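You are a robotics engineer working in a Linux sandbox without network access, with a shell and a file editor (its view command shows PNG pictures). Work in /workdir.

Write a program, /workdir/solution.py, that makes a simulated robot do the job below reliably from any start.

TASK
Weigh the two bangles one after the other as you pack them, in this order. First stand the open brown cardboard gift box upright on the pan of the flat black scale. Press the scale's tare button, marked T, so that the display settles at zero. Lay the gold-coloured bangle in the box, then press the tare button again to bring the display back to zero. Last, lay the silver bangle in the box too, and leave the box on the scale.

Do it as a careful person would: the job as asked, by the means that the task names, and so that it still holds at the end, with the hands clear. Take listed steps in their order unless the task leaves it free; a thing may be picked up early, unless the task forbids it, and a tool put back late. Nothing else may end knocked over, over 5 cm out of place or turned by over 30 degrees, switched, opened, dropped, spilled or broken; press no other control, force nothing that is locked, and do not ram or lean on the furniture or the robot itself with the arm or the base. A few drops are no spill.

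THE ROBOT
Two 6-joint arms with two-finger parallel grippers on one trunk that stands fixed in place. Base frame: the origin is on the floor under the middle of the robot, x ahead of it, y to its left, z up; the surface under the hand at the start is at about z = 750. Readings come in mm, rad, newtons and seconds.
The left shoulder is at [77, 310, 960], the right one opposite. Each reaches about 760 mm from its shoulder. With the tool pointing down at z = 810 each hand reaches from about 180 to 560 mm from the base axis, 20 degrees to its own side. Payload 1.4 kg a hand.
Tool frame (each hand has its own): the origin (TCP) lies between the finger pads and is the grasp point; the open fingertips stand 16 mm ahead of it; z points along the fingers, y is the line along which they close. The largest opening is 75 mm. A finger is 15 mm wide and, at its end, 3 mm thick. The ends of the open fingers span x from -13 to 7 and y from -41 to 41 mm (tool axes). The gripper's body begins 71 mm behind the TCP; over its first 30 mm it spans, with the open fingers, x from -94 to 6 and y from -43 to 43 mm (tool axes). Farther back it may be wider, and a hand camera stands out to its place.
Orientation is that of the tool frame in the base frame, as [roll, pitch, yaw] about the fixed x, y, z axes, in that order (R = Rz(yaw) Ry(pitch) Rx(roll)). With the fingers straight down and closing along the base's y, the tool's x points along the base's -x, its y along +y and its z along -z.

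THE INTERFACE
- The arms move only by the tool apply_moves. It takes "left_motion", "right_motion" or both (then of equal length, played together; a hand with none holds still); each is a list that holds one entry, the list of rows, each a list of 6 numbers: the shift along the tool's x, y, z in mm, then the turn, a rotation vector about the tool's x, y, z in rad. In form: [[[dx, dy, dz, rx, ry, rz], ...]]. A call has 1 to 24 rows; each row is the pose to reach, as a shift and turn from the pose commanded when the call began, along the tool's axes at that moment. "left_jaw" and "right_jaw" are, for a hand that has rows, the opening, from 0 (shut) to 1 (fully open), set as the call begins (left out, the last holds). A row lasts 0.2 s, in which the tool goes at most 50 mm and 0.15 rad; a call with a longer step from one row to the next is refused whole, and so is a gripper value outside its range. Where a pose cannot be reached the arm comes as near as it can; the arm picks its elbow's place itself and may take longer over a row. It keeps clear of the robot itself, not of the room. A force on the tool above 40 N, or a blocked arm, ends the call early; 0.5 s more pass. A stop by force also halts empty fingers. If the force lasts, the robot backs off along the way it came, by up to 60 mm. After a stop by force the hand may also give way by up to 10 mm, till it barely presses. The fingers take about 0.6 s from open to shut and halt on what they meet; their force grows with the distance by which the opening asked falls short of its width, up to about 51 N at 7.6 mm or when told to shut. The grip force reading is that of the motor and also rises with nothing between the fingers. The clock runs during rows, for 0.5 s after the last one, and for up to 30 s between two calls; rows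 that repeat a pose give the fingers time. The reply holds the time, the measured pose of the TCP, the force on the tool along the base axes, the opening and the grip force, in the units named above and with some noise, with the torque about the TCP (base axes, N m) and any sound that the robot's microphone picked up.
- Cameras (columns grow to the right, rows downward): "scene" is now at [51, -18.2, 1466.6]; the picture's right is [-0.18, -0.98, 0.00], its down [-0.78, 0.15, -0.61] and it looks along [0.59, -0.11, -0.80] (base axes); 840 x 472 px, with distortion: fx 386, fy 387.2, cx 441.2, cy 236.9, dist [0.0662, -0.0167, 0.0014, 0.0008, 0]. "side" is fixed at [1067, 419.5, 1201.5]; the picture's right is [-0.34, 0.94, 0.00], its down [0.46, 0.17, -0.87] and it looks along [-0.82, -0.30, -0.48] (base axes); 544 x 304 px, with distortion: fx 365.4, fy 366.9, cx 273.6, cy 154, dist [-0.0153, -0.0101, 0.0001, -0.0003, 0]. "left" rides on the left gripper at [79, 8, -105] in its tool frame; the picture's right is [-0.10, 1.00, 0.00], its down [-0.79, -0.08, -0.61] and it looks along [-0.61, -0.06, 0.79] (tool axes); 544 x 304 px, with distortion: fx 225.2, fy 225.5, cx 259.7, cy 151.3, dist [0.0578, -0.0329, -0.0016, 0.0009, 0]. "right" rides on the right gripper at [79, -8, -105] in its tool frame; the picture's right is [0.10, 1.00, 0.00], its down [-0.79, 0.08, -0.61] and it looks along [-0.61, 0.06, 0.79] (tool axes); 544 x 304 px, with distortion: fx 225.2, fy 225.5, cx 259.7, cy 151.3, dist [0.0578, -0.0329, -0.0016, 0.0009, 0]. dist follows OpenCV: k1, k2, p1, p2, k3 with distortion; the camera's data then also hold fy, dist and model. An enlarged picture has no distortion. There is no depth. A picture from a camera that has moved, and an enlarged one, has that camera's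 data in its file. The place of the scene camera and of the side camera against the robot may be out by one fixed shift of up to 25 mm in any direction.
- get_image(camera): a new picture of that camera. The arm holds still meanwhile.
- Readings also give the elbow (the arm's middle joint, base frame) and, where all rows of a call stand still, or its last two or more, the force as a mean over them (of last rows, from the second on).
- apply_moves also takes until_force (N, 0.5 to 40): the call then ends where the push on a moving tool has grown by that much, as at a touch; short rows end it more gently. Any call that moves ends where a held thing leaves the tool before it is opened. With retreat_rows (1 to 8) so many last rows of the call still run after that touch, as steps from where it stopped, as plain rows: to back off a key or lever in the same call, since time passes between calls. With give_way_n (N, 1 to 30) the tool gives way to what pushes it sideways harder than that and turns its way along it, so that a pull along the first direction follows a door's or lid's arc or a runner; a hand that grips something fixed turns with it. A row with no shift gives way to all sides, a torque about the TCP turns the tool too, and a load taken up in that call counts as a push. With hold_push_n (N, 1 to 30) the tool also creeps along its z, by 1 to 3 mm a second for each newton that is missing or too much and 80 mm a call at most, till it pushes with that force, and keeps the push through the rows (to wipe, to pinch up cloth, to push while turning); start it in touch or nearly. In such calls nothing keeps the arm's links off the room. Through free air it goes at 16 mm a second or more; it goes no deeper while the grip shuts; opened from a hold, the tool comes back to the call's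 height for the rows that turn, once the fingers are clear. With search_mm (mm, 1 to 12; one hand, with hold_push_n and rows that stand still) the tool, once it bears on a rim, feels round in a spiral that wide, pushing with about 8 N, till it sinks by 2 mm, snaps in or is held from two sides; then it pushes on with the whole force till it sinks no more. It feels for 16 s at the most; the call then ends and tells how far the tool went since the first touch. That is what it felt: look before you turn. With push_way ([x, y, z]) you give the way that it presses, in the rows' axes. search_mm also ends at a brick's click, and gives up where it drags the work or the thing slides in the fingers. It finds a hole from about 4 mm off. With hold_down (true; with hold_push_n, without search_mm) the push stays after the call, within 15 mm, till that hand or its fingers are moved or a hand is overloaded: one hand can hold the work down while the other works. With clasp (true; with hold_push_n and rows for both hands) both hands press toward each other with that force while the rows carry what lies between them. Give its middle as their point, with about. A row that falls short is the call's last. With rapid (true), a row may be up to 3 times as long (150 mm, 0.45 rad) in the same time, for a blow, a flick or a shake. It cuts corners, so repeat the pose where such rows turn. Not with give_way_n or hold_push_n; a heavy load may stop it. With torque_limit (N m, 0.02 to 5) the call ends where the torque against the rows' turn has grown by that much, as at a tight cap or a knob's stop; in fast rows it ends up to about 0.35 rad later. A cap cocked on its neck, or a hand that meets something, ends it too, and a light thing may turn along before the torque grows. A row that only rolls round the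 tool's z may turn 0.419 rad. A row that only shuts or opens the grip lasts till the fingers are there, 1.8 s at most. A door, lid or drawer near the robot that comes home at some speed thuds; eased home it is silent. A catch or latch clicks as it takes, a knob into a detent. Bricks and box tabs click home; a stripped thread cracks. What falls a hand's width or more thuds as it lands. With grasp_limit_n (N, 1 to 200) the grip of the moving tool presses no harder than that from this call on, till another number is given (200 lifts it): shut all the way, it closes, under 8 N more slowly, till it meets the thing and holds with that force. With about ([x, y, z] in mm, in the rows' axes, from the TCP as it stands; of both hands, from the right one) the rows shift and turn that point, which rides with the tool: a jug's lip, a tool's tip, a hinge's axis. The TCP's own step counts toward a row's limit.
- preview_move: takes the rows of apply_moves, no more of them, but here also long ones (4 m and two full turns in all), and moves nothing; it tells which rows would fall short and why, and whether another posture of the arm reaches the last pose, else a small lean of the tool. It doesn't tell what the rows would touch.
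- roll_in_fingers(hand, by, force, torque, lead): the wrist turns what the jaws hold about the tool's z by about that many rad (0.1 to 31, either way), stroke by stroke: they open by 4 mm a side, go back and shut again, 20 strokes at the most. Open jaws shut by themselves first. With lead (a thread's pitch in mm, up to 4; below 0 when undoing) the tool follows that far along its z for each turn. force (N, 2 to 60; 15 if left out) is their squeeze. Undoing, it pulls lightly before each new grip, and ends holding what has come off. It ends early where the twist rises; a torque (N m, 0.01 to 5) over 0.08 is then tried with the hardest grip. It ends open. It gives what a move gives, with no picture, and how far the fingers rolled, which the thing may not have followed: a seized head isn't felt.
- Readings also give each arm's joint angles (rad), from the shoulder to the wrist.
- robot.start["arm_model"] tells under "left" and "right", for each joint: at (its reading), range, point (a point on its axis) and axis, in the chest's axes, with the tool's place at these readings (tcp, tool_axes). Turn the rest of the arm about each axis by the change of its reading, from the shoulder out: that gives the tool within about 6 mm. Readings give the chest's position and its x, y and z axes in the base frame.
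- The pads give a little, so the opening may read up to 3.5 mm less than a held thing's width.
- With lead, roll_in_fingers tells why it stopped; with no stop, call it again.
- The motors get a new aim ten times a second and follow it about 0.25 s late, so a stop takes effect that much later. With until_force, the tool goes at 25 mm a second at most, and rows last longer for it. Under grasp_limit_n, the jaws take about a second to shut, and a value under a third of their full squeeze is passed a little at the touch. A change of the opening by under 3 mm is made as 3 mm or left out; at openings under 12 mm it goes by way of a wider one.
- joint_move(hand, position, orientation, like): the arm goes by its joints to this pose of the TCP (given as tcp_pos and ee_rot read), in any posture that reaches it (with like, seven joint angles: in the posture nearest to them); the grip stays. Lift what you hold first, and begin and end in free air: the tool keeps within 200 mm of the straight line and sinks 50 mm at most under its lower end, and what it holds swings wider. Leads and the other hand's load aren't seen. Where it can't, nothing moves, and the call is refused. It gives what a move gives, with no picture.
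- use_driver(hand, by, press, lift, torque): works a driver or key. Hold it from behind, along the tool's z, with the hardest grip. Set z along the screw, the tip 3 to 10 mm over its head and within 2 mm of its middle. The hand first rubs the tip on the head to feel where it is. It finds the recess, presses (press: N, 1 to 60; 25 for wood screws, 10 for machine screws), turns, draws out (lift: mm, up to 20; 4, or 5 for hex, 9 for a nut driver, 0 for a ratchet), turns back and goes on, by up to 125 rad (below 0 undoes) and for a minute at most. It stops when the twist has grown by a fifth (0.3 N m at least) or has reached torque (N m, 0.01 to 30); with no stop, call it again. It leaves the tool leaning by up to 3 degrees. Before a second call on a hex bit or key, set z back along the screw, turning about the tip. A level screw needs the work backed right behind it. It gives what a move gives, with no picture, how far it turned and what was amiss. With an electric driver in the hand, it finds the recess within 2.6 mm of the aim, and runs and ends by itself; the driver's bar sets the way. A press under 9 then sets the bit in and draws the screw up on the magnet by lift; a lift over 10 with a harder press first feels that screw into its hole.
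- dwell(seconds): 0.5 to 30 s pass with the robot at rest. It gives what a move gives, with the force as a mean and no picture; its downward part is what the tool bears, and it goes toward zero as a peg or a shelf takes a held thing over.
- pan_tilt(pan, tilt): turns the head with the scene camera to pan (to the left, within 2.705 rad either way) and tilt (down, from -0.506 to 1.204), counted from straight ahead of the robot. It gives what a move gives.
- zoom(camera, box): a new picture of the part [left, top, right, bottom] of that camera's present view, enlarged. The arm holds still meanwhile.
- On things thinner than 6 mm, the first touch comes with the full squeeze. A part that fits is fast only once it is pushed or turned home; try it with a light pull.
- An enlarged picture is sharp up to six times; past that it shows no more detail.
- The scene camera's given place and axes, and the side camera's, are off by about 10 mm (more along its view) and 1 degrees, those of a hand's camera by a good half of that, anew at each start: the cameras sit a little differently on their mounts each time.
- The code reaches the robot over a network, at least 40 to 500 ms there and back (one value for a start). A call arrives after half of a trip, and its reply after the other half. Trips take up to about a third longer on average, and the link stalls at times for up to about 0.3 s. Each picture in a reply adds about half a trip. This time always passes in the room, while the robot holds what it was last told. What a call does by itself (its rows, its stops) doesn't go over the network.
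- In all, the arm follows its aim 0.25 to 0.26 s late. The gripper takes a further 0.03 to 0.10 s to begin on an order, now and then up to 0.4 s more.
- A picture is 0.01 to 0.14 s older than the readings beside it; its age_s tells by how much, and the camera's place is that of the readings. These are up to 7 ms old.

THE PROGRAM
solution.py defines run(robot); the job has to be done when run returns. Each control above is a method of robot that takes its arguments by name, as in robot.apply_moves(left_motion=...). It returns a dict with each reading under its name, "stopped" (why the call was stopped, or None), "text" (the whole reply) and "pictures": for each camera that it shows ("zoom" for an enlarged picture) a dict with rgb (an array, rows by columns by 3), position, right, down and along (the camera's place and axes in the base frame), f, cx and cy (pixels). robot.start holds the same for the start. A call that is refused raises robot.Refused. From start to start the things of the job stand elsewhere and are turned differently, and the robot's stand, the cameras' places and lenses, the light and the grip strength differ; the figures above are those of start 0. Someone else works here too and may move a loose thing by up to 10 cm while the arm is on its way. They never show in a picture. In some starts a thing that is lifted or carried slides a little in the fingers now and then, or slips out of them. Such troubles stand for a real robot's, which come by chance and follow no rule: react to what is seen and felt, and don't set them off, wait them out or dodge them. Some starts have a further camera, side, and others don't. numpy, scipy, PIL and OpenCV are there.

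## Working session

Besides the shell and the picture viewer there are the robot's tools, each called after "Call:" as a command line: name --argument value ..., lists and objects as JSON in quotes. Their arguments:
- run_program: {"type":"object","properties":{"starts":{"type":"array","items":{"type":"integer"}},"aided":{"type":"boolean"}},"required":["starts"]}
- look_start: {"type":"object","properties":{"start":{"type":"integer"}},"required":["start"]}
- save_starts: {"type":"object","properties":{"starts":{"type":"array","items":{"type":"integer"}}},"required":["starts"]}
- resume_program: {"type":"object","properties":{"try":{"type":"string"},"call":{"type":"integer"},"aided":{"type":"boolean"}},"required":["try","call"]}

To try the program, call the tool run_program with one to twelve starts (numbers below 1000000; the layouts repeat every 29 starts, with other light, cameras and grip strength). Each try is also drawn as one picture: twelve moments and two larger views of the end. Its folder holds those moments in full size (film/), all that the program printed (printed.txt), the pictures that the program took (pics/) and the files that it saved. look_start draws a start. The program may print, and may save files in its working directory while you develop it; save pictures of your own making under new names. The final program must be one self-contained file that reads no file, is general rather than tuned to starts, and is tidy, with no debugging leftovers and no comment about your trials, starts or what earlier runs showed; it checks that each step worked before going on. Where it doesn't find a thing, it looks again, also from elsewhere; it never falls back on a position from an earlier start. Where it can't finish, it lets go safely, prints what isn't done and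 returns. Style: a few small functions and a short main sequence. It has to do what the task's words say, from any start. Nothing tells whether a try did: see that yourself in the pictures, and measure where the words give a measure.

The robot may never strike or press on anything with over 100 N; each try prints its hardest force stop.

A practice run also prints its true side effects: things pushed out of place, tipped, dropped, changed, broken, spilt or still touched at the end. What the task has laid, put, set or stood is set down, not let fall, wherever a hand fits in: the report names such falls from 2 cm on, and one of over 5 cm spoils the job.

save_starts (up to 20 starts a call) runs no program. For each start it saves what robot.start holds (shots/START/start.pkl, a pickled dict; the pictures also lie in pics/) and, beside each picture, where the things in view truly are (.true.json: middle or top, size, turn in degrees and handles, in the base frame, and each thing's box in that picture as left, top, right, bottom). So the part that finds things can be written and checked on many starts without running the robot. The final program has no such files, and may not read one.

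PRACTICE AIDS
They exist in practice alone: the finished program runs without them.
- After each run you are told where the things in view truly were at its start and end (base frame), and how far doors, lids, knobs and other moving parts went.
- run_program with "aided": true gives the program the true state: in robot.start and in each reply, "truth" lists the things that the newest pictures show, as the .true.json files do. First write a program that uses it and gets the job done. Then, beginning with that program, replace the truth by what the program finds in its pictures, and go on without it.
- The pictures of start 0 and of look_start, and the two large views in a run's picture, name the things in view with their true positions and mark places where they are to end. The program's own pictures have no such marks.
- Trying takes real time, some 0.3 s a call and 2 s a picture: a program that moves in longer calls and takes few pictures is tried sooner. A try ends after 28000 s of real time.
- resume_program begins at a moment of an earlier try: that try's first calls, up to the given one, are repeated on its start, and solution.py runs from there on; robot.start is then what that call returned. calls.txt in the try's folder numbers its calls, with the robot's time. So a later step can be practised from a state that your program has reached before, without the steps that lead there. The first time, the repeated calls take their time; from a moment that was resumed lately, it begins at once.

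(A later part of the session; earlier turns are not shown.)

Call:
run_program --starts '[136,138,116,117,118,120,122,123,124,126,137,141]'

```text
start 136: the program ran to its end; ended at 414 s after 205 calls; force stops 0; side effects: none; picture: runs/012_start136/film.png
truly, at the start (base frame, mm): gift box middle [266.0, 611.0, 764.0], turned 15.0 degrees; kitchen scale pan top [328.0, 350.0, 768.0], turned -90.0 degrees; kitchen scale tare button middle [224.0, 295.0, 769.0], slid to -0.0 (shut 0.0, open 2.0); brass bangle middle [217.0, 63.0, 752.0], turned 159.0 degrees; gift box top [266.0, 611.0, 751.0], turned 15.0 degrees; silver bangle middle [328.0, 74.0, 752.0], turned 105.0 degrees; teaspoon middle [540.0, 50.0, 757.0], turned -5.0 degrees; kitchen scale middle [310.0, 350.0, 759.0], turned -90.0 degrees; pliers middle [528.0, 212.0, 758.0], turned -20.0 degrees; ruler middle [600.0, 120.0, 751.0], turned 2.0 degrees
truly, at the end (base frame, mm): gift box middle [266.0, 611.0, 764.0], turned 15.0 degrees; kitchen scale pan top [328.0, 350.0, 768.0], turned -90.0 degrees; kitchen scale tare button middle [224.0, 295.0, 769.0], slid to -0.0 (shut 0.0, open 2.0); brass bangle middle [217.0, 63.0, 752.0], turned 159.0 degrees; gift box top [266.0, 611.0, 751.0], turned 15.0 degrees; silver bangle middle [328.0, 74.0, 752.0], turned 105.0 degrees; kitchen scale middle [310.0, 350.0, 759.0], turned -90.0 degrees
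truly, parts that move: kitchen scale tare button slides from 0 (shut) to 2 (open) mm: -0 at the start, -0 to -0 on the way, -0 at the end; bead organiser lid turns from 0 (shut) to 110 (open) degrees: -0 at the start, -0 to -0 on the way, -0 at the end
Setback: the fingers don't get down to the box
Setback: the box isn't in the left hand
Setback: the box isn't in the left hand
Setback: the box isn't in the left hand
Setback: the box isn't in the left hand
Setback: the left hand can't line up with the box
Not done: stand the box on the scale; tare the box; lay the gold bangle in the box; tare the gold bangle; lay the silver bangle in the box; leave the box on the scale

start 138: the program ran to its end; ended at 196 s after 144 calls; force stops 0; side effects: none; picture: runs/012_start138/film.png
truly, at the start (base frame, mm): gift box middle [421.0, 697.0, 764.0], turned 66.0 degrees; kitchen scale pan top [428.0, 350.0, 768.0], turned -90.0 degrees; kitchen scale tare button middle [324.0, 295.0, 769.0], slid to -0.0 (shut 0.0, open 2.0); brass bangle middle [369.0, 73.0, 752.0], turned -138.0 degrees; gift box top [421.0, 697.0, 751.0], turned 66.0 degrees; silver bangle middle [408.0, 199.0, 752.0], turned 77.0 degrees; kitchen scale middle [410.0, 350.0, 759.0], turned -90.0 degrees; teaspoon middle [640.0, 50.0, 757.0], turned -5.0 degrees; pliers middle [628.0, 212.0, 758.0], turned -20.0 degrees
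truly, at the end (base frame, mm): gift box middle [427.0, 350.0, 782.0], turned 65.0 degrees; kitchen scale pan top [428.0, 350.0, 768.0], turned -90.0 degrees; kitchen scale tare button middle [324.0, 295.0, 769.0], slid to -0.0 (shut 0.0, open 2.0); brass bangle middle [420.0, 348.0, 772.0], turned -129.0 degrees; gift box top [427.0, 350.0, 769.0], turned 65.0 degrees; silver bangle middle [421.0, 349.0, 777.0], turned 75.0 degrees
truly, parts that move: kitchen scale tare button slides from 0 (shut) to 2 (open) mm: -0 at the start, -0 to 2 on the way, -0 at the end; bead organiser lid turns from 0 (shut) to 110 (open) degrees: -0 at the start, -0 to -0 on the way, -0 at the end; 4 mm gold ring lid turns from 0 (shut) to 105 (open) degrees: -0 at the start, -0 to -0 on the way, -0 at the end; 5 mm gold ring lid turns from 0 (shut) to 105 (open) degrees: -0 at the start, -0 to -0 on the way, -0 at the end
ZERO? None 59
inside True [-0.9  3.2  3.2] tilt 0.0 call 92
head check gold bangle False
ZERO? None 107
inside True [-2.1  7.   5.9] tilt 0.0 call 139
inside True [-1.8  3.5 -0.9] tilt 0.3 call 142
head check silver bangle True
Done: both bangles are weighed and lie in the box on the scale.

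start 116: the program ran to its end; ended at 268 s after 152 calls; force stops 0; side effects: none; picture: runs/012_start116/film.png
truly, at the start (base frame, mm): gift box middle [696.0, 194.0, 764.0], turned -31.0 degrees; kitchen scale pan top [550.0, -55.0, 768.0], turned -135.0 degrees; kitchen scale tare button middle [438.0, -21.0, 769.0], slid to -0.0 (shut 0.0, open 2.0); brass bangle middle [393.0, -107.0, 752.0], turned -142.0 degrees; gift box top [696.0, 194.0, 751.0], turned -31.0 degrees; silver bangle middle [400.0, -262.0, 752.0], turned -135.0 degrees; kitchen scale middle [537.0, -42.0, 759.0], turned -135.0 degrees; pliers middle [595.0, -294.0, 758.0], turned -65.0 degrees; teaspoon middle [488.0, -417.0, 757.0], turned -50.0 degrees; ruler middle [580.0, -410.0, 751.0], turned -43.0 degrees
truly, at the end (base frame, mm): gift box middle [548.0, -58.0, 782.0], turned -105.0 degrees; kitchen scale pan top [550.0, -55.0, 768.0], turned -135.0 degrees; kitchen scale tare button middle [438.0, -21.0, 769.0], slid to -0.0 (shut 0.0, open 2.0); brass bangle middle [553.0, -58.0, 772.0], turned -154.0 degrees; gift box top [548.0, -58.0, 769.0], turned -105.0 degrees; silver bangle middle [552.0, -55.0, 777.0], turned -130.0 degrees
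truly, parts that move: kitchen scale tare button slides from 0 (shut) to 2 (open) mm: -0 at the start, -0 to 1.8 on the way, -0 at the end; bead organiser lid turns from 0 (shut) to 110 (open) degrees: -0 at the start, -0 to -0 on the way, -0 at the end
inside True [ 0.9 -4.   2.7] tilt 0.0 call 93
inside True [0.6 0.7 5.2] tilt 0.1 call 97
head check gold bangle True
inside True [ 3.9 -2.8  4.5] tilt 0.0 call 146
inside True [10.3  5.8 -2. ] tilt 0.8 call 150
head check silver bangle True
Done: both bangles are weighed and lie in the box on the scale.

start 117: the program ran to its end; ended at 247 s after 161 calls; force stops 0; side effects: none; picture: runs/012_start117/film.png
truly, at the start (base frame, mm): gift box middle [722.0, 319.0, 764.0], turned 10.0 degrees; kitchen scale pan top [515.0, 51.0, 768.0], turned -135.0 degrees; kitchen scale tare button middle [402.0, 86.0, 769.0], slid to -0.0 (shut 0.0, open 2.0); brass bangle middle [243.0, -64.0, 752.0], turned -52.0 degrees; gift box top [722.0, 319.0, 751.0], turned 10.0 degrees; silver bangle middle [401.0, -121.0, 752.0], turned -136.0 degrees; pliers middle [559.0, -188.0, 758.0], turned -65.0 degrees; kitchen scale middle [502.0, 64.0, 759.0], turned -135.0 degrees; teaspoon middle [453.0, -311.0, 757.0], turned -50.0 degrees; ruler middle [544.0, -304.0, 751.0], turned -43.0 degrees
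truly, at the end (base frame, mm): gift box middle [514.0, 53.0, 782.0], turned -74.0 degrees; kitchen scale pan top [515.0, 51.0, 768.0], turned -135.0 degrees; kitchen scale tare button middle [402.0, 86.0, 769.0], slid to -0.0 (shut 0.0, open 2.0); brass bangle middle [517.0, 50.0, 772.0], turned 90.0 degrees; gift box top [514.0, 53.0, 769.0], turned -74.0 degrees; silver bangle middle [520.0, 49.0, 777.0], turned -111.0 degrees
truly, parts that move: kitchen scale tare button slides from 0 (shut) to 2 (open) mm: -0 at the start, -0 to 1.8 on the way, -0 at the end; bead organiser lid turns from 0 (shut) to 110 (open) degrees: -0 at the start, -0 to -0 on the way, -0 at the end; 4 mm gold ring lid turns from 0 (shut) to 105 (open) degrees: -0 at the start, -0 to -0 on the way, -0 at the end; 4 mm silver ring lid turns from 0 (shut) to 105 (open) degrees: -0 at the start, -0 to -0 on the way, -0 at the end
ZERO? None 57
inside True [ 7.5 -1.6 10.9] tilt 0.0 call 98
inside True [-8.  -1.8 12.7] tilt 1.3 call 102
head check gold bangle True
ZERO? None 117
inside True [ 5.7 -3.5  5. ] tilt 0.0 call 155
inside True [ 8.2 -5.9  3.4] tilt 0.6 call 159
head check silver bangle True
Done: both bangles are weighed and lie in the box on the scale.

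start 118: the program ran to its end; ended at 301 s after 185 calls; force stops 0; side effects: none; picture: runs/012_start118/film.png
truly, at the start (base frame, mm): gift box middle [607.0, 228.0, 764.0], turned -38.0 degrees; kitchen scale pan top [550.0, 16.0, 768.0], turned -135.0 degrees; kitchen scale tare button middle [438.0, 50.0, 769.0], slid to -0.0 (shut 0.0, open 2.0); brass bangle middle [426.0, -76.0, 752.0], turned -82.0 degrees; gift box top [607.0, 228.0, 751.0], turned -38.0 degrees; silver bangle middle [404.0, -207.0, 752.0], turned -36.0 degrees; pliers middle [595.0, -223.0, 758.0], turned -65.0 degrees; kitchen scale middle [537.0, 28.0, 759.0], turned -135.0 degrees; teaspoon middle [488.0, -346.0, 757.0], turned -50.0 degrees; ruler middle [580.0, -339.0, 751.0], turned -43.0 degrees
truly, at the end (base frame, mm): gift box middle [547.0, 16.0, 782.0], turned -106.0 degrees; kitchen scale pan top [550.0, 16.0, 768.0], turned -135.0 degrees; kitchen scale tare button middle [438.0, 50.0, 769.0], slid to -0.0 (shut 0.0, open 2.0); brass bangle middle [553.0, 17.0, 772.0], turned -81.0 degrees; gift box top [547.0, 16.0, 769.0], turned -106.0 degrees; silver bangle middle [550.0, 18.0, 777.0], turned -24.0 degrees
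truly, parts that move: kitchen scale tare button slides from 0 (shut) to 2 (open) mm: -0 at the start, -0 to 1.8 on the way, -0 at the end; bead organiser lid turns from 0 (shut) to 110 (open) degrees: -0 at the start, -0 to -0 on the way, -0 at the end; middle third bead cabinet drawer slides from 0 (shut) to 125 (open) mm: 0 at the start, 0 to 0 on the way, 0 at the end; middle second bead cabinet drawer slides from 0 (shut) to 125 (open) mm: 0 at the start, 0 to 0 on the way, 0 at the end; top second bead cabinet drawer slides from 0 (shut) to 125 (open) mm: 0 at the start, 0 to 0 on the way, 0 at the end; bottom third bead cabinet drawer slides from 0 (shut) to 125 (open) mm: 0 at the start, 0 to 0 on the way, 0 at the end
ZERO? None 55
inside True [ 1.9 -8.5 11.7] tilt 0.0 call 96
inside True [-1.8 -0.1 10.9] tilt 0.6 call 100
head check gold bangle True
ZERO? None 142
inside True [ 1.8 -0.2  2.5] tilt 0.0 call 178
inside True [ 9.4  5.  -1.3] tilt 0.8 call 183
head check silver bangle True
Done: both bangles are weighed and lie in the box on the scale.

start 120: the program ran to its end; ended at 269 s after 181 calls; force stops 0; side effects: none; picture: runs/012_start120/film.png
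truly, at the start (base frame, mm): gift box middle [707.0, 148.0, 764.0], turned -166.0 degrees; kitchen scale pan top [550.0, 16.0, 768.0], turned -135.0 degrees; kitchen scale tare button middle [438.0, 50.0, 769.0], slid to -0.0 (shut 0.0, open 2.0); brass bangle middle [355.0, -45.0, 752.0], turned -111.0 degrees; gift box top [707.0, 148.0, 751.0], turned -166.0 degrees; silver bangle middle [362.0, -212.0, 752.0], turned -22.0 degrees; pliers middle [595.0, -223.0, 758.0], turned -65.0 degrees; kitchen scale middle [537.0, 28.0, 759.0], turned -135.0 degrees; teaspoon middle [488.0, -346.0, 757.0], turned -50.0 degrees; ruler middle [580.0, -339.0, 751.0], turned -43.0 degrees
truly, at the end (base frame, mm): gift box middle [548.0, 17.0, 782.0], turned -166.0 degrees; kitchen scale pan top [550.0, 16.0, 768.0], turned -135.0 degrees; kitchen scale tare button middle [438.0, 50.0, 769.0], slid to -0.0 (shut 0.0, open 2.0); brass bangle middle [555.0, 16.0, 772.0], turned -116.0 degrees; gift box top [548.0, 17.0, 769.0], turned -166.0 degrees; silver bangle middle [551.0, 22.0, 777.0], turned -32.0 degrees
truly, parts that move: kitchen scale tare button slides from 0 (shut) to 2 (open) mm: -0 at the start, -0 to 1.3 on the way, -0 at the end; bead organiser lid turns from 0 (shut) to 110 (open) degrees: -0 at the start, -0 to -0 on the way, -0 at the end
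ZERO? None 57
inside True [ 5.4 -0.6  0.9] tilt 0.0 call 94
inside True [-3.9 -0.8 12.2] tilt 1.6 call 99
head check gold bangle True
ZERO? None 112
inside True [ 4.  -0.1  5. ] tilt 0.0 call 147
inside True [10.6 -1.2 -1.3] tilt 0.1 call 151
head check silver bangle True
Done: both bangles are weighed and lie in the box on the scale.

start 122: the program ran to its end; ended at 240 s after 155 calls; force stops 0; side effects: none; picture: runs/012_start122/film.png
truly, at the start (base frame, mm): gift box middle [607.0, 215.0, 764.0], turned -144.0 degrees; kitchen scale pan top [479.0, -55.0, 768.0], turned -135.0 degrees; kitchen scale tare button middle [367.0, -21.0, 769.0], slid to -0.0 (shut 0.0, open 2.0); brass bangle middle [338.0, -124.0, 752.0], turned 49.0 degrees; gift box top [607.0, 215.0, 751.0], turned -144.0 degrees; silver bangle middle [339.0, -269.0, 752.0], turned -160.0 degrees; pliers middle [524.0, -294.0, 758.0], turned -65.0 degrees; kitchen scale middle [467.0, -42.0, 759.0], turned -135.0 degrees; teaspoon middle [417.0, -417.0, 757.0], turned -50.0 degrees; ruler middle [509.0, -410.0, 751.0], turned -43.0 degrees
truly, at the end (base frame, mm): gift box middle [476.0, -54.0, 782.0], turned -176.0 degrees; kitchen scale pan top [479.0, -55.0, 768.0], turned -135.0 degrees; kitchen scale tare button middle [367.0, -21.0, 769.0], slid to -0.0 (shut 0.0, open 2.0); brass bangle middle [478.0, -53.0, 772.0], turned 51.0 degrees; gift box top [476.0, -54.0, 769.0], turned -176.0 degrees; silver bangle middle [478.0, -54.0, 777.0], turned -153.0 degrees
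truly, parts that move: kitchen scale tare button slides from 0 (shut) to 2 (open) mm: -0 at the start, -0 to 1 on the way, -0 at the end; bead organiser lid turns from 0 (shut) to 110 (open) degrees: -0 at the start, -0 to -0 on the way, -0 at the end
inside True [3.4 1.1 2.7] tilt 0.0 call 97
inside True [-4.5  2.7 10.4] tilt 1.0 call 101
head check gold bangle True
inside True [ 2.5 -1.3  6.2] tilt 0.0 call 149
inside True [ 6.9 -0.4  0.3] tilt 0.2 call 153
head check silver bangle True
Done: both bangles are weighed and lie in the box on the scale.

start 123: the program ran to its end; ended at 236 s after 154 calls; force stops 0; side effects: none; picture: runs/012_start123/film.png
truly, at the start (base frame, mm): gift box middle [649.0, 51.0, 764.0], turned -34.0 degrees; kitchen scale pan top [479.0, -55.0, 768.0], turned -135.0 degrees; kitchen scale tare button middle [367.0, -21.0, 769.0], slid to -0.0 (shut 0.0, open 2.0); brass bangle middle [240.0, -233.0, 752.0], turned -72.0 degrees; gift box top [649.0, 51.0, 751.0], turned -34.0 degrees; silver bangle middle [349.0, -122.0, 752.0], turned -46.0 degrees; pliers middle [524.0, -294.0, 758.0], turned -65.0 degrees; kitchen scale middle [467.0, -42.0, 759.0], turned -135.0 degrees; teaspoon middle [417.0, -417.0, 757.0], turned -50.0 degrees; ruler middle [509.0, -410.0, 751.0], turned -43.0 degrees
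truly, at the end (base frame, mm): gift box middle [483.0, -65.0, 782.0], turned -36.0 degrees; kitchen scale pan top [479.0, -55.0, 768.0], turned -135.0 degrees; kitchen scale tare button middle [367.0, -21.0, 769.0], slid to -0.0 (shut 0.0, open 2.0); brass bangle middle [483.0, -64.0, 772.0], turned -169.0 degrees; gift box top [483.0, -65.0, 769.0], turned -36.0 degrees; silver bangle middle [487.0, -65.0, 777.0], turned -50.0 degrees
truly, parts that move: kitchen scale tare button slides from 0 (shut) to 2 (open) mm: -0 at the start, -0 to 2 on the way, -0 at the end; bead organiser lid turns from 0 (shut) to 110 (open) degrees: -0 at the start, -0 to -0 on the way, -0 at the end; 4 mm gold ring lid turns from 0 (shut) to 105 (open) degrees: -0 at the start, -0 to -0 on the way, -0 at the end
inside True [-1.5 -0.5  0.2] tilt 0.0 call 95
inside True [-1.   1.   2.8] tilt 1.1 call 99
head check gold bangle True
inside True [ 4.9 -3.1  7.4] tilt 0.0 call 148
inside True [ 4.4 -6.5  2.3] tilt 0.6 call 152
head check silver bangle True
Done: both bangles are weighed and lie in the box on the scale.

start 124: the program ran to its end; ended at 211 s after 157 calls; force stops 0; side effects: none; picture: runs/012_start124/film.png
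truly, at the start (base frame, mm): gift box middle [619.0, 139.0, 764.0], turned 92.0 degrees; kitchen scale pan top [550.0, -55.0, 768.0], turned -135.0 degrees; kitchen scale tare button middle [438.0, -21.0, 769.0], slid to -0.0 (shut 0.0, open 2.0); brass bangle middle [365.0, -286.0, 752.0], turned -97.0 degrees; gift box top [619.0, 139.0, 751.0], turned 92.0 degrees; silver bangle middle [325.0, -170.0, 752.0], turned -58.0 degrees; pliers middle [595.0, -294.0, 758.0], turned -65.0 degrees; kitchen scale middle [537.0, -42.0, 759.0], turned -135.0 degrees; teaspoon middle [488.0, -417.0, 757.0], turned -50.0 degrees; ruler middle [580.0, -410.0, 751.0], turned -43.0 degrees
truly, at the end (base frame, mm): gift box middle [541.0, -58.0, 782.0], turned 98.0 degrees; kitchen scale pan top [550.0, -55.0, 768.0], turned -135.0 degrees; kitchen scale tare button middle [438.0, -21.0, 769.0], slid to -0.0 (shut 0.0, open 2.0); brass bangle middle [543.0, -56.0, 772.0], turned -103.0 degrees; gift box top [541.0, -58.0, 769.0], turned 98.0 degrees; silver bangle middle [543.0, -56.0, 777.0], turned -61.0 degrees
truly, parts that move: kitchen scale tare button slides from 0 (shut) to 2 (open) mm: -0 at the start, -0 to 1.9 on the way, -0 at the end; bead organiser lid turns from 0 (shut) to 110 (open) degrees: -0 at the start, -0 to -0 on the way, -0 at the end
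inside True [4.5 3.1 8. ] tilt 0.0 call 96
inside True [-1.1  1.5  4.7] tilt 0.5 call 100
head check gold bangle True
inside True [1.9 0.8 6. ] tilt 0.0 call 151
inside True [ 7.8  0.2 -0.3] tilt 0.4 call 155
head check silver bangle True
Done: both bangles are weighed and lie in the box on the scale.

start 126: the program ran to its end; ended at 224 s after 153 calls; force stops 0; side effects: none; picture: runs/012_start126/film.png
truly, at the start (base frame, mm): gift box middle [639.0, 291.0, 764.0], turned -130.0 degrees; kitchen scale pan top [479.0, 16.0, 768.0], turned -135.0 degrees; kitchen scale tare button middle [367.0, 50.0, 769.0], slid to -0.0 (shut 0.0, open 2.0); brass bangle middle [247.0, -81.0, 752.0], turned 100.0 degrees; gift box top [639.0, 291.0, 751.0], turned -130.0 degrees; silver bangle middle [300.0, -247.0, 752.0], turned -165.0 degrees; kitchen scale middle [467.0, 28.0, 759.0], turned -135.0 degrees; pliers middle [524.0, -223.0, 758.0], turned -65.0 degrees; teaspoon middle [417.0, -346.0, 757.0], turned -50.0 degrees; ruler middle [509.0, -339.0, 751.0], turned -43.0 degrees
truly, at the end (base frame, mm): gift box middle [480.0, 15.0, 782.0], turned -97.0 degrees; kitchen scale pan top [479.0, 16.0, 768.0], turned -135.0 degrees; kitchen scale tare button middle [367.0, 50.0, 769.0], slid to -0.0 (shut 0.0, open 2.0); brass bangle middle [487.0, 13.0, 772.0], turned -132.0 degrees; gift box top [480.0, 15.0, 769.0], turned -97.0 degrees; silver bangle middle [483.0, 17.0, 777.0], turned -159.0 degrees
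truly, parts that move: kitchen scale tare button slides from 0 (shut) to 2 (open) mm: -0 at the start, -0 to 1.9 on the way, -0 at the end; bead organiser lid turns from 0 (shut) to 110 (open) degrees: -0 at the start, -0 to -0 on the way, -0 at the end
ZERO? None 56
inside True [-1.6 -5.9  6.4] tilt 0.0 call 95
inside True [ 2.7 -2.3  5.7] tilt 0.3 call 99
head check gold bangle True
ZERO? None 112
inside True [ 1.  -1.9  4.5] tilt 0.0 call 147
inside True [6.6 3.7 1.2] tilt 1.8 call 151
head check silver bangle True
Done: both bangles are weighed and lie in the box on the scale.

start 137: the program ran to its end; ended at 240 s after 161 calls; force stops 0; side effects: none; picture: runs/012_start137/film.png
truly, at the start (base frame, mm): gift box middle [689.0, 228.0, 764.0], turned 148.0 degrees; kitchen scale pan top [515.0, -20.0, 768.0], turned -135.0 degrees; kitchen scale tare button middle [402.0, 15.0, 769.0], slid to -0.0 (shut 0.0, open 2.0); brass bangle middle [257.0, -120.0, 752.0], turned 34.0 degrees; gift box top [689.0, 228.0, 751.0], turned 148.0 degrees; silver bangle middle [393.0, -202.0, 752.0], turned 100.0 degrees; kitchen scale middle [502.0, -7.0, 759.0], turned -135.0 degrees; pliers middle [559.0, -259.0, 758.0], turned -65.0 degrees; teaspoon middle [453.0, -382.0, 757.0], turned -50.0 degrees; ruler middle [544.0, -375.0, 751.0], turned -43.0 degrees
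truly, at the end (base frame, mm): gift box middle [511.0, -26.0, 782.0], turned 167.0 degrees; kitchen scale pan top [515.0, -20.0, 768.0], turned -135.0 degrees; kitchen scale tare button middle [402.0, 15.0, 769.0], slid to -0.0 (shut 0.0, open 2.0); brass bangle middle [514.0, -22.0, 772.0], turned -94.0 degrees; gift box top [511.0, -26.0, 769.0], turned 167.0 degrees; silver bangle middle [515.0, -22.0, 777.0], turned 108.0 degrees
truly, parts that move: kitchen scale tare button slides from 0 (shut) to 2 (open) mm: -0 at the start, -0 to 2 on the way, -0 at the end; bead organiser lid turns from 0 (shut) to 110 (open) degrees: -0 at the start, -0 to -0 on the way, -0 at the end; 4 mm gold ring lid turns from 0 (shut) to 105 (open) degrees: -0 at the start, -0 to -0 on the way, -0 at the end; 4 mm silver ring lid turns from 0 (shut) to 105 (open) degrees: -0 at the start, -0 to -0 on the way, -0 at the end
ZERO? None 59
inside True [ 4.8 -3.9  4.5] tilt 0.0 call 101
head check gold bangle False
ZERO? None 120
inside True [ 2.8 -1.7  3.5] tilt 0.0 call 155
inside True [11.   6.3 -3.8] tilt 0.9 call 159
head check silver bangle True
Done: both bangles are weighed and lie in the box on the scale.

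start 141: the program ran to its end; ended at 465 s after 289 calls; force stops 0; side effects: none; picture: runs/012_start141/film.png
truly, at the start (base frame, mm): gift box middle [752.0, 257.0, 764.0], turned -2.0 degrees; kitchen scale pan top [515.0, 51.0, 768.0], turned -135.0 degrees; kitchen scale tare button middle [402.0, 86.0, 769.0], slid to -0.0 (shut 0.0, open 2.0); brass bangle middle [339.0, 8.0, 752.0], turned 29.0 degrees; gift box top [752.0, 257.0, 751.0], turned -2.0 degrees; silver bangle middle [388.0, -165.0, 752.0], turned -148.0 degrees; kitchen scale middle [502.0, 64.0, 759.0], turned -135.0 degrees; pliers middle [559.0, -188.0, 758.0], turned -65.0 degrees; teaspoon middle [453.0, -311.0, 757.0], turned -50.0 degrees; ruler middle [544.0, -304.0, 751.0], turned -43.0 degrees
truly, at the end (base frame, mm): gift box middle [513.0, 51.0, 782.0], turned -10.0 degrees; kitchen scale pan top [515.0, 51.0, 768.0], turned -135.0 degrees; kitchen scale tare button middle [402.0, 86.0, 769.0], slid to -0.0 (shut 0.0, open 2.0); brass bangle middle [516.0, 50.0, 772.0], turned -137.0 degrees; gift box top [513.0, 51.0, 769.0], turned -10.0 degrees; silver bangle middle [390.0, -164.0, 752.0], turned -145.0 degrees
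truly, parts that move: kitchen scale tare button slides from 0 (shut) to 2 (open) mm: -0 at the start, -0 to 1.5 on the way, -0 at the end; bead organiser lid turns from 0 (shut) to 110 (open) degrees: -0 at the start, -0 to -0 on the way, -0 at the end
Setback: the box isn't in the left hand
   SOUND thud call 40
ZERO? None 82
inside True [-0.1 -4.   2.2] tilt 0.0 call 124
inside True [-3.5 -2.8 11. ] tilt 1.3 call 128
head check gold bangle True
ZERO? None 141
Setback: the silver bangle isn't in the left hand
Setback: the silver bangle isn't in the left hand
Setback: the silver bangle isn't in the left hand
Setback: the silver bangle isn't in the left hand
Setback: the silver bangle isn't in the left hand
Setback: the silver bangle isn't in the left hand
Not done: lay the silver bangle in the box; leave the box on the scale
```

```bash
cd /workdir && head -90 runs/012_start136/debug.txt | cut -c1-190
```

```text
[1] l n23 to[  30.3  528.2 1000. ] err[ 1.  -0.1  0.1] ang[ 0.1 -0.3 -0.4] w75.0   
[3] r n29 to[  30.3 -528.  1000. ] err[-0.2  0.2  0.3] ang[-0.2  0.4 -0.3] w75.0   
   [4] refine fingers m0.99 s1.27 p[ 0.3 -2.4  1.4] d[ 0.3 -2.4  1.4] yaw-0 tilt0.1 cpu0.0
   [5] refine fingers m1.00 s1.27 p[14.9 -0.1 -4.4] d[14.9 -0.1 -4.4] yaw0 tilt0.2 cpu0.0
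   [7] refine scale m0.92 s1.36 p[324.6 365.1 771.3] d[-2.4 -0.9  3.3] yaw-90 tilt0.4 cpu0.0
   [8] find scale m0.99 s1.36 p[324.5 364.8 771.7] d[-2.5 -1.2  3.7] yaw-91 tilt0.8 cpu0.0
   [10] refine box m0.26 s1.17 p[978.9 472.9 747.7] d[ 2.9  0.9 -2.3] yaw53 tilt1.9 cpu0.0
   [11] find box m0.37 s1.13 p[ 89.9 749.6 765.6] d[ 1.9 -0.4 -2.4] yaw-1 tilt4.4 cpu1.6
   [12] find box m0.46 s1.14 p[ 82.  357.6 745.9] d[ 0.   1.6 -4.1] yaw1 tilt3.4 cpu1.7
   [13] find box m0.35 s1.18 p[ 63.4 760.4 752.9] d[-26.6  -5.6   2.9] yaw3 tilt2.9 cpu1.6
   [14] find box m0.46 s1.14 p[ 82.  357.3 746.5] d[-2.  19.3 -3.5] yaw1 tilt3.3 cpu1.5
   [15] find box m0.42 s1.14 p[ 81.5 345.2 771.6] d[-0.5 -0.8  3.6] yaw1 tilt7.1 cpu1.6
   [16] find box m0.25 s1.17 p[968.1 466.6 755.8] d[-7.9 -5.4  5.8] yaw49 tilt1.8 cpu1.1
   [19] find box m0.55 s1.18 p[556.1 576.7 753.1] d[16.1 18.7  3.1] yaw2 tilt3.7 cpu1.6
   [20] find box m0.54 s1.18 p[549.8 572.5 759.9] d[25.8 26.5 -8.1] yaw2 tilt4.3 cpu1.7
   [21] find box m0.64 s1.18 p[697.4 453.8 777.9] d[ -2.6 -20.2   9.9] yaw-2 tilt4.3 cpu1.6
   [23] refine gold bangle m0.72 s1.00 p[217.5  71.2 757. ] d[-2.5 -0.8  7. ] yaw0 tilt1.0 cpu0.0
   [24] find gold bangle m0.76 s1.00 p[218.4  70.9 756.1] d[-1.6 -1.1  6.1] yaw-0 tilt0.6 cpu0.6
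   [25] refine silver bangle m1.00 s1.00 p[331.2  82.4 751.8] d[-0.8  0.4  1.8] yaw-0 tilt0.4 cpu0.0
   [26] find silver bangle m1.00 s1.00 p[330.8  81.7 754.5] d[-1.2 -0.3  4.5] yaw-0 tilt0.1 cpu0.0
   [27] find scale m0.98 s1.36 p[315.  360.4 767.1] d[-0.  -0.7 -0.9] yaw-91 tilt0.1 cpu0.0
   [28] find box m0.65 s1.18 p[697.1 453.6 778.5] d[-0.2 -0.2  0.6] yaw-2 tilt4.1 cpu1.5
-- transfer box
[29] l n16 to[375.3 367.9 872. ] err[-1.2  1.3 -0.5] ang[ 0.4 -0.2  0.2] w75.0   
   [30] find scale m0.99 s1.34 p[315.8 357.4 763.4] d[ 2.2 -3.9 -4.6] yaw-89 tilt4.1 cpu0.4
-- take box
[32] l n44 to[624.2 459.2 875.6] err[ 0.5 -0.2  2.7] ang[ 0.  -0.1 -0. ] w24.5   
   [33] find box m0.86 s0.72 p[735.  488.9 766. ] d[ 37.9  35.3 -12.4] yaw0 tilt1.4 cpu1.5
[34] l n6 to[644.7 488.  857.2] err[-2.2 -2.  -1.7] ang[-0.2  0.5 -0. ] w24.5   
   [35] find box m0.73 s1.14 p[730.8 496.  757.4] d[-1.6  6.6 -6.2] yaw1 tilt2.9 cpu1.5
[36] l n4 to[666.2 492.7 809.9] err[-0.7 -1.2 -4. ] ang[-0.2  0.1  0.2] w24.5   
   [37] find box m0.70 s1.08 p[708.5 510.6 759.4] d[-22.2  14.6   1.9] yaw-1 tilt1.9 cpu1.5
[38] l n3 to[643.6 489.8 845.1] err[1.1 2.3 4.9] ang[ 0.1 -0.2 -0.2] w24.5   
[39] l n2 to[622.2 511.8 854.6] err[-0.4  1.2  2.5] ang[ 0.  -0.1  0.1] w24.5   
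   [40] find box m0.67 s1.01 p[681.6 506.3 765.6] d[-28.2  -5.1   4.6] yaw1 tilt3.4 cpu1.5
[41] l n3 to[591.4 498.3 858. ] err[-0.   1.4  1.4] ang[-0.1 -0.1  0.1] w24.5   
   [42] find box m0.74 s1.18 p[748.2 491.7 757.6] d[69.2 -9.7 -6.8] yaw1 tilt1.7 cpu1.5
[43] l n7 to[680.6 491.1 808.3] err[-1.1  0.5 -2.7] ang[0.1 0.4 0.3] w24.5   
   [44] find box m0.65 s0.87 p[716.  484.7 750.3] d[-29.6  -8.6  -3.3] yaw2 tilt3.1 cpu1.5
[45] l n3 to[657.3 491.  844.7] err[0.3 0.6 4. ] ang[ 0.  -0.2  0.1] w24.5   
[46] l n3 to[651.1 481.7 802.5] err[-1.5 -0.5 -7.6] ang[-0.2  0.8  0.1] w24.5   
   [47] find box m0.77 s1.10 p[707.3 491.6 748.8] d[-8.7  6.8 -1.6] yaw1 tilt0.5 cpu1.6
[48] l n1 to[644.9 489.5 803.9] err[ 0.8 -4.1  2.3] ang[-0.2  0.5 -0.3] w24.5   
   [49] find box m0.81 s0.80 p[682.1 510.6 753.9] d[-24.8  18.9   5.6] yaw2 tilt0.5 cpu1.6
[50] l n3 to[626.8 485.5 847. ] err[1.8 1.2 3.2] ang[0.  0.1 0.2] w24.5   
[51] l n3 to[620.4 507.5 809.6] err[-0.5 -0.4 -2.8] ang[-0.3  0.6  0. ] w24.5   
   [52] find box m0.75 s1.10 p[679.9 512.6 750.7] d[-2.6  2.3 -3.3] yaw2 tilt1.9 cpu1.6
[53] l n5 to[632.4 509.6 774. ] err[ 6.6  2.1 15. ] ang[ 0.5 -1.2 -0.1] w24.5   
[54] l n4 to[639.  511.7 789. ] err[-0.1 -0.1  0.5] ang[-0.   0.1  0. ] w24.5   
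[55] l n6 to[618.8 509.5 829.7] err[1.8 1.7 4.6] ang[-0.   0.1  0. ] w24.5   
[56] l n2 to[605.  509.5 865.6] err[1.8 0.6 7.4] ang[ 0.1 -0.3 -0. ] w24.5   
Setback: the fingers don't get down to the box
[58] l n42 to[  30.3  528.2 1000. ] err[ 1.4 -0.3  5.7] ang[ 0.6  0.1 -0.3] w75.0   
   [59] find scale m1.00 s1.36 p[313.6 361.3 767.9] d[ 0.   0.1 -0.1] yaw-91 tilt0.0 cpu0.0
   [60] find box m0.67 s1.18 p[711.7 463.4 787.4] d[14.6  9.8  8.9] yaw-1 tilt2.6 cpu1.9
-- transfer box
[61] l n16 to[375.4 367.7 872. ] err[-0.3  1.2  1.5] ang[ 0.2 -0.2  0.2] w75.0   
   [62] find scale m0.94 s1.31 p[305.3 353.9 774.3] d[-8.4 -7.2  6.3] yaw-90 tilt2.7 cpu0.6
-- take box
[64] l n44 to[633.9 461.5 883.7] err[4.3 0.6 3.8] ang[ 0.  -0.7 -0.2] w23.5   
   [65] find box m0.77 s0.80 p[729.6 491.5 772.4] d[ 17.9  28.1 -14.9] yaw-0 tilt1.2 cpu1.9
[66] l n3 to[644.2 491.1 868. ] err[-1.5  0.8 -1.5] ang[-0.   0.5  0. ] w23.5   
   [67] find box m0.72 s1.14 p[735.8 496.4 762.1] d[  4.    4.4 -12.3] yaw1 tilt5.2 cpu1.9
[68] l n4 to[669.1 493.3 811.8] err[-1.   0.7 -3.4] ang[-0.2  0.4  0.1] w23.5   
   [69] find box m0.66 s1.10 p[734.5 509.8 761.8] d[-1.3 13.4 -0.3] yaw-1 tilt1.8 cpu1.9
[70] l n2 to[668.5 510.9 815.6] err[ 0.4 -0.3 -1.5] ang[0.1 0.3 0.2] w23.5   
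   [71] find box m0.70 s1.10 p[733.7 516.7 760.7] d[ 0.1  5.7 -0.2] yaw0 tilt1.0 cpu1.9
[72] l n5 to[685.8 514.8 784.6] err[ 1.6 -1.6  6.4] ang[ 0.1 -0.3 -0.1] w23.5   
[73] l n6 to[687.4 513.2 791. ] err[-2.1 -0.2 -4.3] ang[-0.1  0.5  0.1] w0.0  {'grasp_limit_n': 20} 
[74] l n3 to[685.3 513.  814.7] err[ 0.4 -0.7  5.9] ang[ 0.  -0.1  0. ] w0.0   
-- put box
   [75] refine box m0.31 s0.89 p[738.3 509.9 814.8] d[ 2.2 -3.4 -7.3] yaw-94 tilt33.5 cpu0.1
[76] l n4 to[685.7 512.3 820.6] err[ 0.  -0.1  0.1] ang[0.1 0.  0.2] w12.9   
[77] l n6 to[663.1 512.6 859.6] err[-0.3 -0.5  3. ] ang[-0.   0.1 -0.1] w12.9   
[78] l n2 to[645.2 512.4 892.9] err[ 1.9 -0.2  4.7] ang[ 0.2 -0.5  0.1] w12.9   
Setback: the box isn't in the left hand
[80] l n43 to[  30.3  528.2 1000. ] err[ 0.4 -2.3  4.6] ang[0.8 0.3 0.1] w74.6   
   [81] find scale m1.00 s1.36 p[313.5 360.9 768.3] d[-0.1 -0.1  0.3] yaw-91 tilt0.1 cpu0.1
   [82] find box m0.73 s1.18 p[698.6 455.  799.9] d[-13.2  -8.4  12.5] yaw-1 tilt1.5 cpu1.9
-- transfer box
[83] l n16 to[376.4 367.2 872. ] err[0.1 1.1 0.8] ang[-0.  -0.1  0.2] w74.6   
   [84] find scale m0.97 s1.34 p[309.6 355.1 770.1] d[-5.  -5.5  2.1] yaw-89 tilt0.1 cpu0.1
-- take box
[86] l n44 to[621.8 455.8 897. ] err[1.9 1.6 3.3] ang[-0.1 -0.6  0. ] w23.6   
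   [87] find box m0.87 s0.69 p[676.2 507.6 807.7] d[-22.4  52.6   7.9] yaw1 tilt1.6 cpu1.9
[88] l n4 to[599.6 506.6 906. ] err[-1.9 -0.8 -1. ] ang[-0.   0.4 -0.2] w23.6   
   [89] find box m0.74 s0.78 p[698.9 540.1 809.1] d[25.1 31.7  2.2] yaw1 tilt0.9 cpu1.9
[90] l n3 to[619.3 538.  906.8] err[ 1.   1.3 -4.3] ang[0.3 0.2 0.1] w23.6   
   [91] find box m0.68 s1.12 p[714.9 533.4 819.4] d[14.6 -6.4  9. ] yaw89 tilt3.8 cpu2.0
[92] l n3 to[652.1 535.1 878.8] err[-3.1 -0.4 -5.2] ang[-0.3  0.9  0.1] w23.6   
```

```bash
cd /workdir && sed -n '12,62p' runs/012_start141/debug.txt | cut -c1-190; echo ......; grep -n "silver" runs/012_start141/debug.txt | head -5; awk '/transfer silver/{c++} c==1' runs/012_start141/debug.txt | cut -c1-190 | head -50
```

```text
   [15] find silver bangle m1.00 s1.00 p[ 371.1 -161.5  754.2] d[-2.9  0.5  4.2] yaw-0 tilt0.4 cpu0.0
   [16] find scale m0.99 s1.36 p[485.1  69.4 768.5] d[-1.1  1.1  0.5] yaw-135 tilt0.1 cpu0.0
   [17] find box m0.90 s1.18 p[732.2 262.1 754.3] d[ 1.7  0.  -1.8] yaw88 tilt0.3 cpu1.6
-- transfer box
[19] l n28 to[454.   69.7 872. ] err[1.7 0.1 3.1] ang[-0.2 -0.9 -0. ] w75.0   
   [20] find scale m0.91 s1.36 p[498.9  56.2 766.6] d[ 13.3 -12.7  -1.4] yaw-140 tilt0.7 cpu1.3
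-- take box
[21] l n10 to[645.  266.3 848.3] err[-1.8  1.3 -2.6] ang[-0.2  0.1 -0. ] w24.2   
   [22] find box m0.86 s1.18 p[751.  250.6 746.9] d[ 18.8 -11.5  -7.4] yaw84 tilt2.9 cpu1.6
[23] l n4 to[682.6 254.1 800.3] err[-0.5  0.  -1.6] ang[-0.  -0.   0.2] w24.2   
   [24] find box m0.88 s1.07 p[752.  245.4 747.9] d[ 1.9 -0.3  1. ] yaw-6 tilt0.5 cpu1.6
[25] l n5 to[704.3 251.1 772.4] err[-1.1 -0.2 -1.4] ang[ 0.3 -0.1  0. ] w24.2   
[26] l n6 to[703.2 250.9 771. ] err[ 0.8  0.2 -1.6] ang[-0.  -0.  -0.1] w0.6  {'grasp_limit_n': 20} 
[27] l n3 to[704.  251.1 797.4] err[ 0.7 -0.6  1.9] ang[-0.  -0.4  0.1] w0.6   
-- put box
   [28] refine box m0.60 s0.82 p[754.7 245.8 805.9] d[0.5 2.  0.2] yaw84 tilt36.3 cpu0.0
[29] l n1 to[704.  251.1 799.3] err[-0.1  1.6  1.5] ang[-0.1  0.1 -0.1] w0.6   
[30] l n3 to[704.  251.1 777.4] err[-3.2 -1.3 -7.2] ang[0.2 0.8 0.1] w0.6   
[31] l n1 to[704.  251.1 772.4] err[ 0.2  0.  -2. ] ang[ 0.   0.1 -0.1] w0.6   
[32] l n1 to[704.  251.1 767.4] err[ 1.9 -1.4  1.3] ang[-0.2 -0.4  0.1] w0.6   
[33] l n1 to[704.  251.1 762.4] err[ 2.9 -0.1  5.2] ang[-0.4 -0.8 -0. ] w0.6   
[34] l n2 to[704.  251.1 757.4] err[ 4.3 -2.7  9.9] ang[-0.5 -1.3 -0.2] w0.6   
[35] l n2 to[704.  251.1 752.4] err[ 6.7 -0.5 14. ] ang[-0.9 -1.9 -0.2] w0.6   
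[36] l n4 to[710.7 250.6 766.4] err[ 0.3 -0.8  0. ] ang[-0.  -0.1 -0.2] w12.6   
[37] l n6 to[683.5 251.1 802. ] err[-0.6 -1.4  0.9] ang[-0.1  0.  -0.1] w12.7   
[38] l n2 to[661.5 250.8 830.6] err[-0.7 -0.5  1.9] ang[-0.  -0.2 -0. ] w12.7   
Setback: the box isn't in the left hand
[39] l n2 to[660.8 250.3 850. ] err[-1.  -0.6 -0.8] ang[-0.   0.4 -0.1] w12.7   
   SOUND thud call 40
[41] l n30 to[  30.3  528.1 1000. ] err[-0.5 -2.3  1.5] ang[0.7 0.4 0. ] w75.0   
   [42] find scale m0.99 s1.36 p[485.8  68.9 767.6] d[ 0.2  0.1 -0.4] yaw-135 tilt0.1 cpu0.0
   [43] find box m0.91 s1.18 p[686.3 263.9 755.2] d[-45.8   1.8   1. ] yaw-3 tilt0.4 cpu1.5
-- transfer box
[45] l n28 to[453.5  70.2 872. ] err[-0.3 -1.   0.3] ang[ 0.1 -0.2 -0.2] w75.0   
   [46] find scale m0.94 s1.37 p[497.9  54.9 766.2] d[ 12.9 -14.6  -1.8] yaw-140 tilt0.0 cpu0.5
-- take box
[47] l n10 to[612.9 268.2 854.9] err[-1.2  0.2 -2.9] ang[-0.   0.2 -0.2] w24.0   
   [48] find box m0.89 s1.19 p[705.2 249.6 748.8] d[ 18.9 -14.3  -6.4] yaw82 tilt2.2 cpu1.5
[49] l n4 to[643.1 254.9 804.5] err[-0.2  0.5 -2.4] ang[-0.   0.3  0.3] w24.0   
   [50] find box m0.90 s1.07 p[706.2 247.6 747. ] d[ 1.6  1.9 -1.9] yaw83 tilt0.5 cpu1.5
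[51] l n5 to[659.3 254.2 770.8] err[ 2.3  0.2 -0.5] ang[ 0.1  0.  -0.1] w24.0   
[52] l n6 to[661.6 254.4 770.3] err[-0.3  0.5  0.1] ang[0.2 0.1 0.1] w0.6  {'grasp_limit_n': 20} 
[53] l n3 to[661.3 254.9 798.4] err[ 0.1 -0.5  2.2] ang[-0.  -0.  -0.1] w0.6   
-- put box
   [54] refine box m0.68 s0.83 p[711.  246.3 798.1] d[-0.1 -0.6  0.6] yaw82 tilt25.6 cpu0.0
   [54] held shift [ 0.6 -0.3 -0.6] turn [-0.5 -0.7 -0.6]
[55] l n18 to[463.3  55.2 803. ] err[-0.7  2.   0.9] ang[0.2 0.2 0. ] w0.6   
   [56] refine box m0.93 s0.85 p[504.6  44.8 780.1] d[-0.5 -0.2  0.2] yaw75 tilt0.4 cpu0.1
   [56] held shift [ 0.3  0.5 -0.3] turn [-0.6 -0.2 -0. ]
   [57] find scale m1.00 s0.92 p[498.2  53.9 767.7] d[ 0.4 -0.9  1.5] yaw-140 tilt0.4 cpu0.0
[58] l n1 to[464.2  54.4 799.5] err[ 1.9 -0.2  0.3] ang[ 0.  -0.3 -0.1] w0.6   
......
11:   [14] refine silver bangle m1.00 s1.00 p[ 371.4 -160.7  753.9] d[-2.6  1.3  3.9] yaw0 tilt0.4 cpu0.0
12:   [15] find silver bangle m1.00 s1.00 p[ 371.1 -161.5  754.2] d[-2.9  0.5  4.2] yaw-0 tilt0.4 cpu0.0
159:   [150] find silver bangle m1.00 s1.00 p[ 370.7 -161.3  754.7] d[-0.4  0.1  0.5] yaw0 tilt0.5 cpu0.0
160:-- transfer silver bangle
163:-- take silver bangle
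-- transfer silver bangle
[152] l n29 to[468.1  68.8 870.8] err[0.3 0.4 1.9] ang[-0.1 -0.5 -0.1] w74.8   
   [153] find box m0.93 s1.13 p[506.7  42.7 767. ] d[ 13.5 -12.7  -6.2] yaw75 tilt0.2 cpu1.5
-- take silver bangle
[154] l n9 to[ 346.  -139.3  851. ] err[-1.9  0.1 -5.6] ang[0.3 0.5 0.1] w23.9   
   [155] find silver bangle m1.00 s1.00 p[ 380.8 -175.9  756.1] d[ 10.2 -14.6   1.3] yaw0 tilt1.4 cpu0.0
[156] l n4 to[ 355.5 -151.8  791. ] err[-0.4  2.8 -4.1] ang[0.6 0.4 0. ] w23.9   
   [157] find silver bangle m1.00 s0.78 p[ 383.7 -172.9  754.5] d[ 3.4  0.9 -0.5] yaw0 tilt0.9 cpu0.0
[158] l n1 to[ 359.  -151.4  790.9] err[ 0.6  0.4 -3.8] ang[0.4 0.2 0.1] w23.9   
   [159] find silver bangle m1.00 s0.82 p[ 384.9 -174.2  757.5] d[ 1.2 -0.8  2.6] yaw0 tilt0.7 cpu0.0
[160] l n1 to[ 360.  -151.9  793.1] err[ 0.3  0.9 -1.1] ang[0.5 0.7 0.2] w23.9   
   [161] find silver bangle m1.00 s0.85 p[ 383.2 -172.3  755.2] d[-1.5  1.6 -1.9] yaw0 tilt0.5 cpu0.0
[162] l n2 to[ 358.8 -150.2  779.3] err[-0.  -2.3  5.4] ang[ 0.1  0.  -0.3] w23.9   
[163] l n2 to[ 358.8 -150.2  774.3] err[ 0.7 -1.6  5.1] ang[-0.2 -0.   0.1] w23.9   
[164] l n2 to[ 358.8 -150.2  769.3] err[ 3.1 -3.2 11.8] ang[-0.4 -0.7 -0.1] w23.9   
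[165] l n6 to[ 361.9 -153.4  781.1] err[ 0.4 -1.1  6.6] ang[-0.1 -0.1 -0.1] w0.0  {'grasp_limit_n': 20} 
[166] l n3 to[ 362.3 -154.5  815.7] err[-2.6  5.5 -3.5] ang[0.8 0.7 0.1] w0.0   
-- put silver bangle
[168] l n4 to[ 359.7 -149.   812.2] err[ 1.9 -3.1 13.8] ang[-0.7 -0.6 -0. ] w13.0   
[169] l n6 to[ 360.9 -150.9  871. ] err[-7.4 12.2  5.1] ang[0.1 0.1 0.1] w13.0   
[170] l n2 to[ 353.  -137.8  911.1] err[-10.6  14.6   3.1] ang[ 0.2  0.1 -0. ] w13.0   
Setback: the silver bangle isn't in the left hand
[172] l n36 to[  30.3  528.1 1000. ] err[ 1.1 -3.1  6.4] ang[ 0.6 -0.  -0.2] w74.6   
   [173] find scale m0.99 s1.36 p[485.2  69.5 767.9] d[ 0.   0.1 -0.1] yaw-135 tilt0.1 cpu0.0
   [174] find box m0.96 s1.19 p[492.7  55.6 773.4] d[-0.5  0.2  0.1] yaw-10 tilt0.2 cpu0.1
   [] on pan [ 4.4 -2.4  5.4]
   [175] find silver bangle m1.00 s1.00 p[ 370.2 -161.1  754.7] d[-0.5  0.2  0. ] yaw0 tilt0.5 cpu0.0
```

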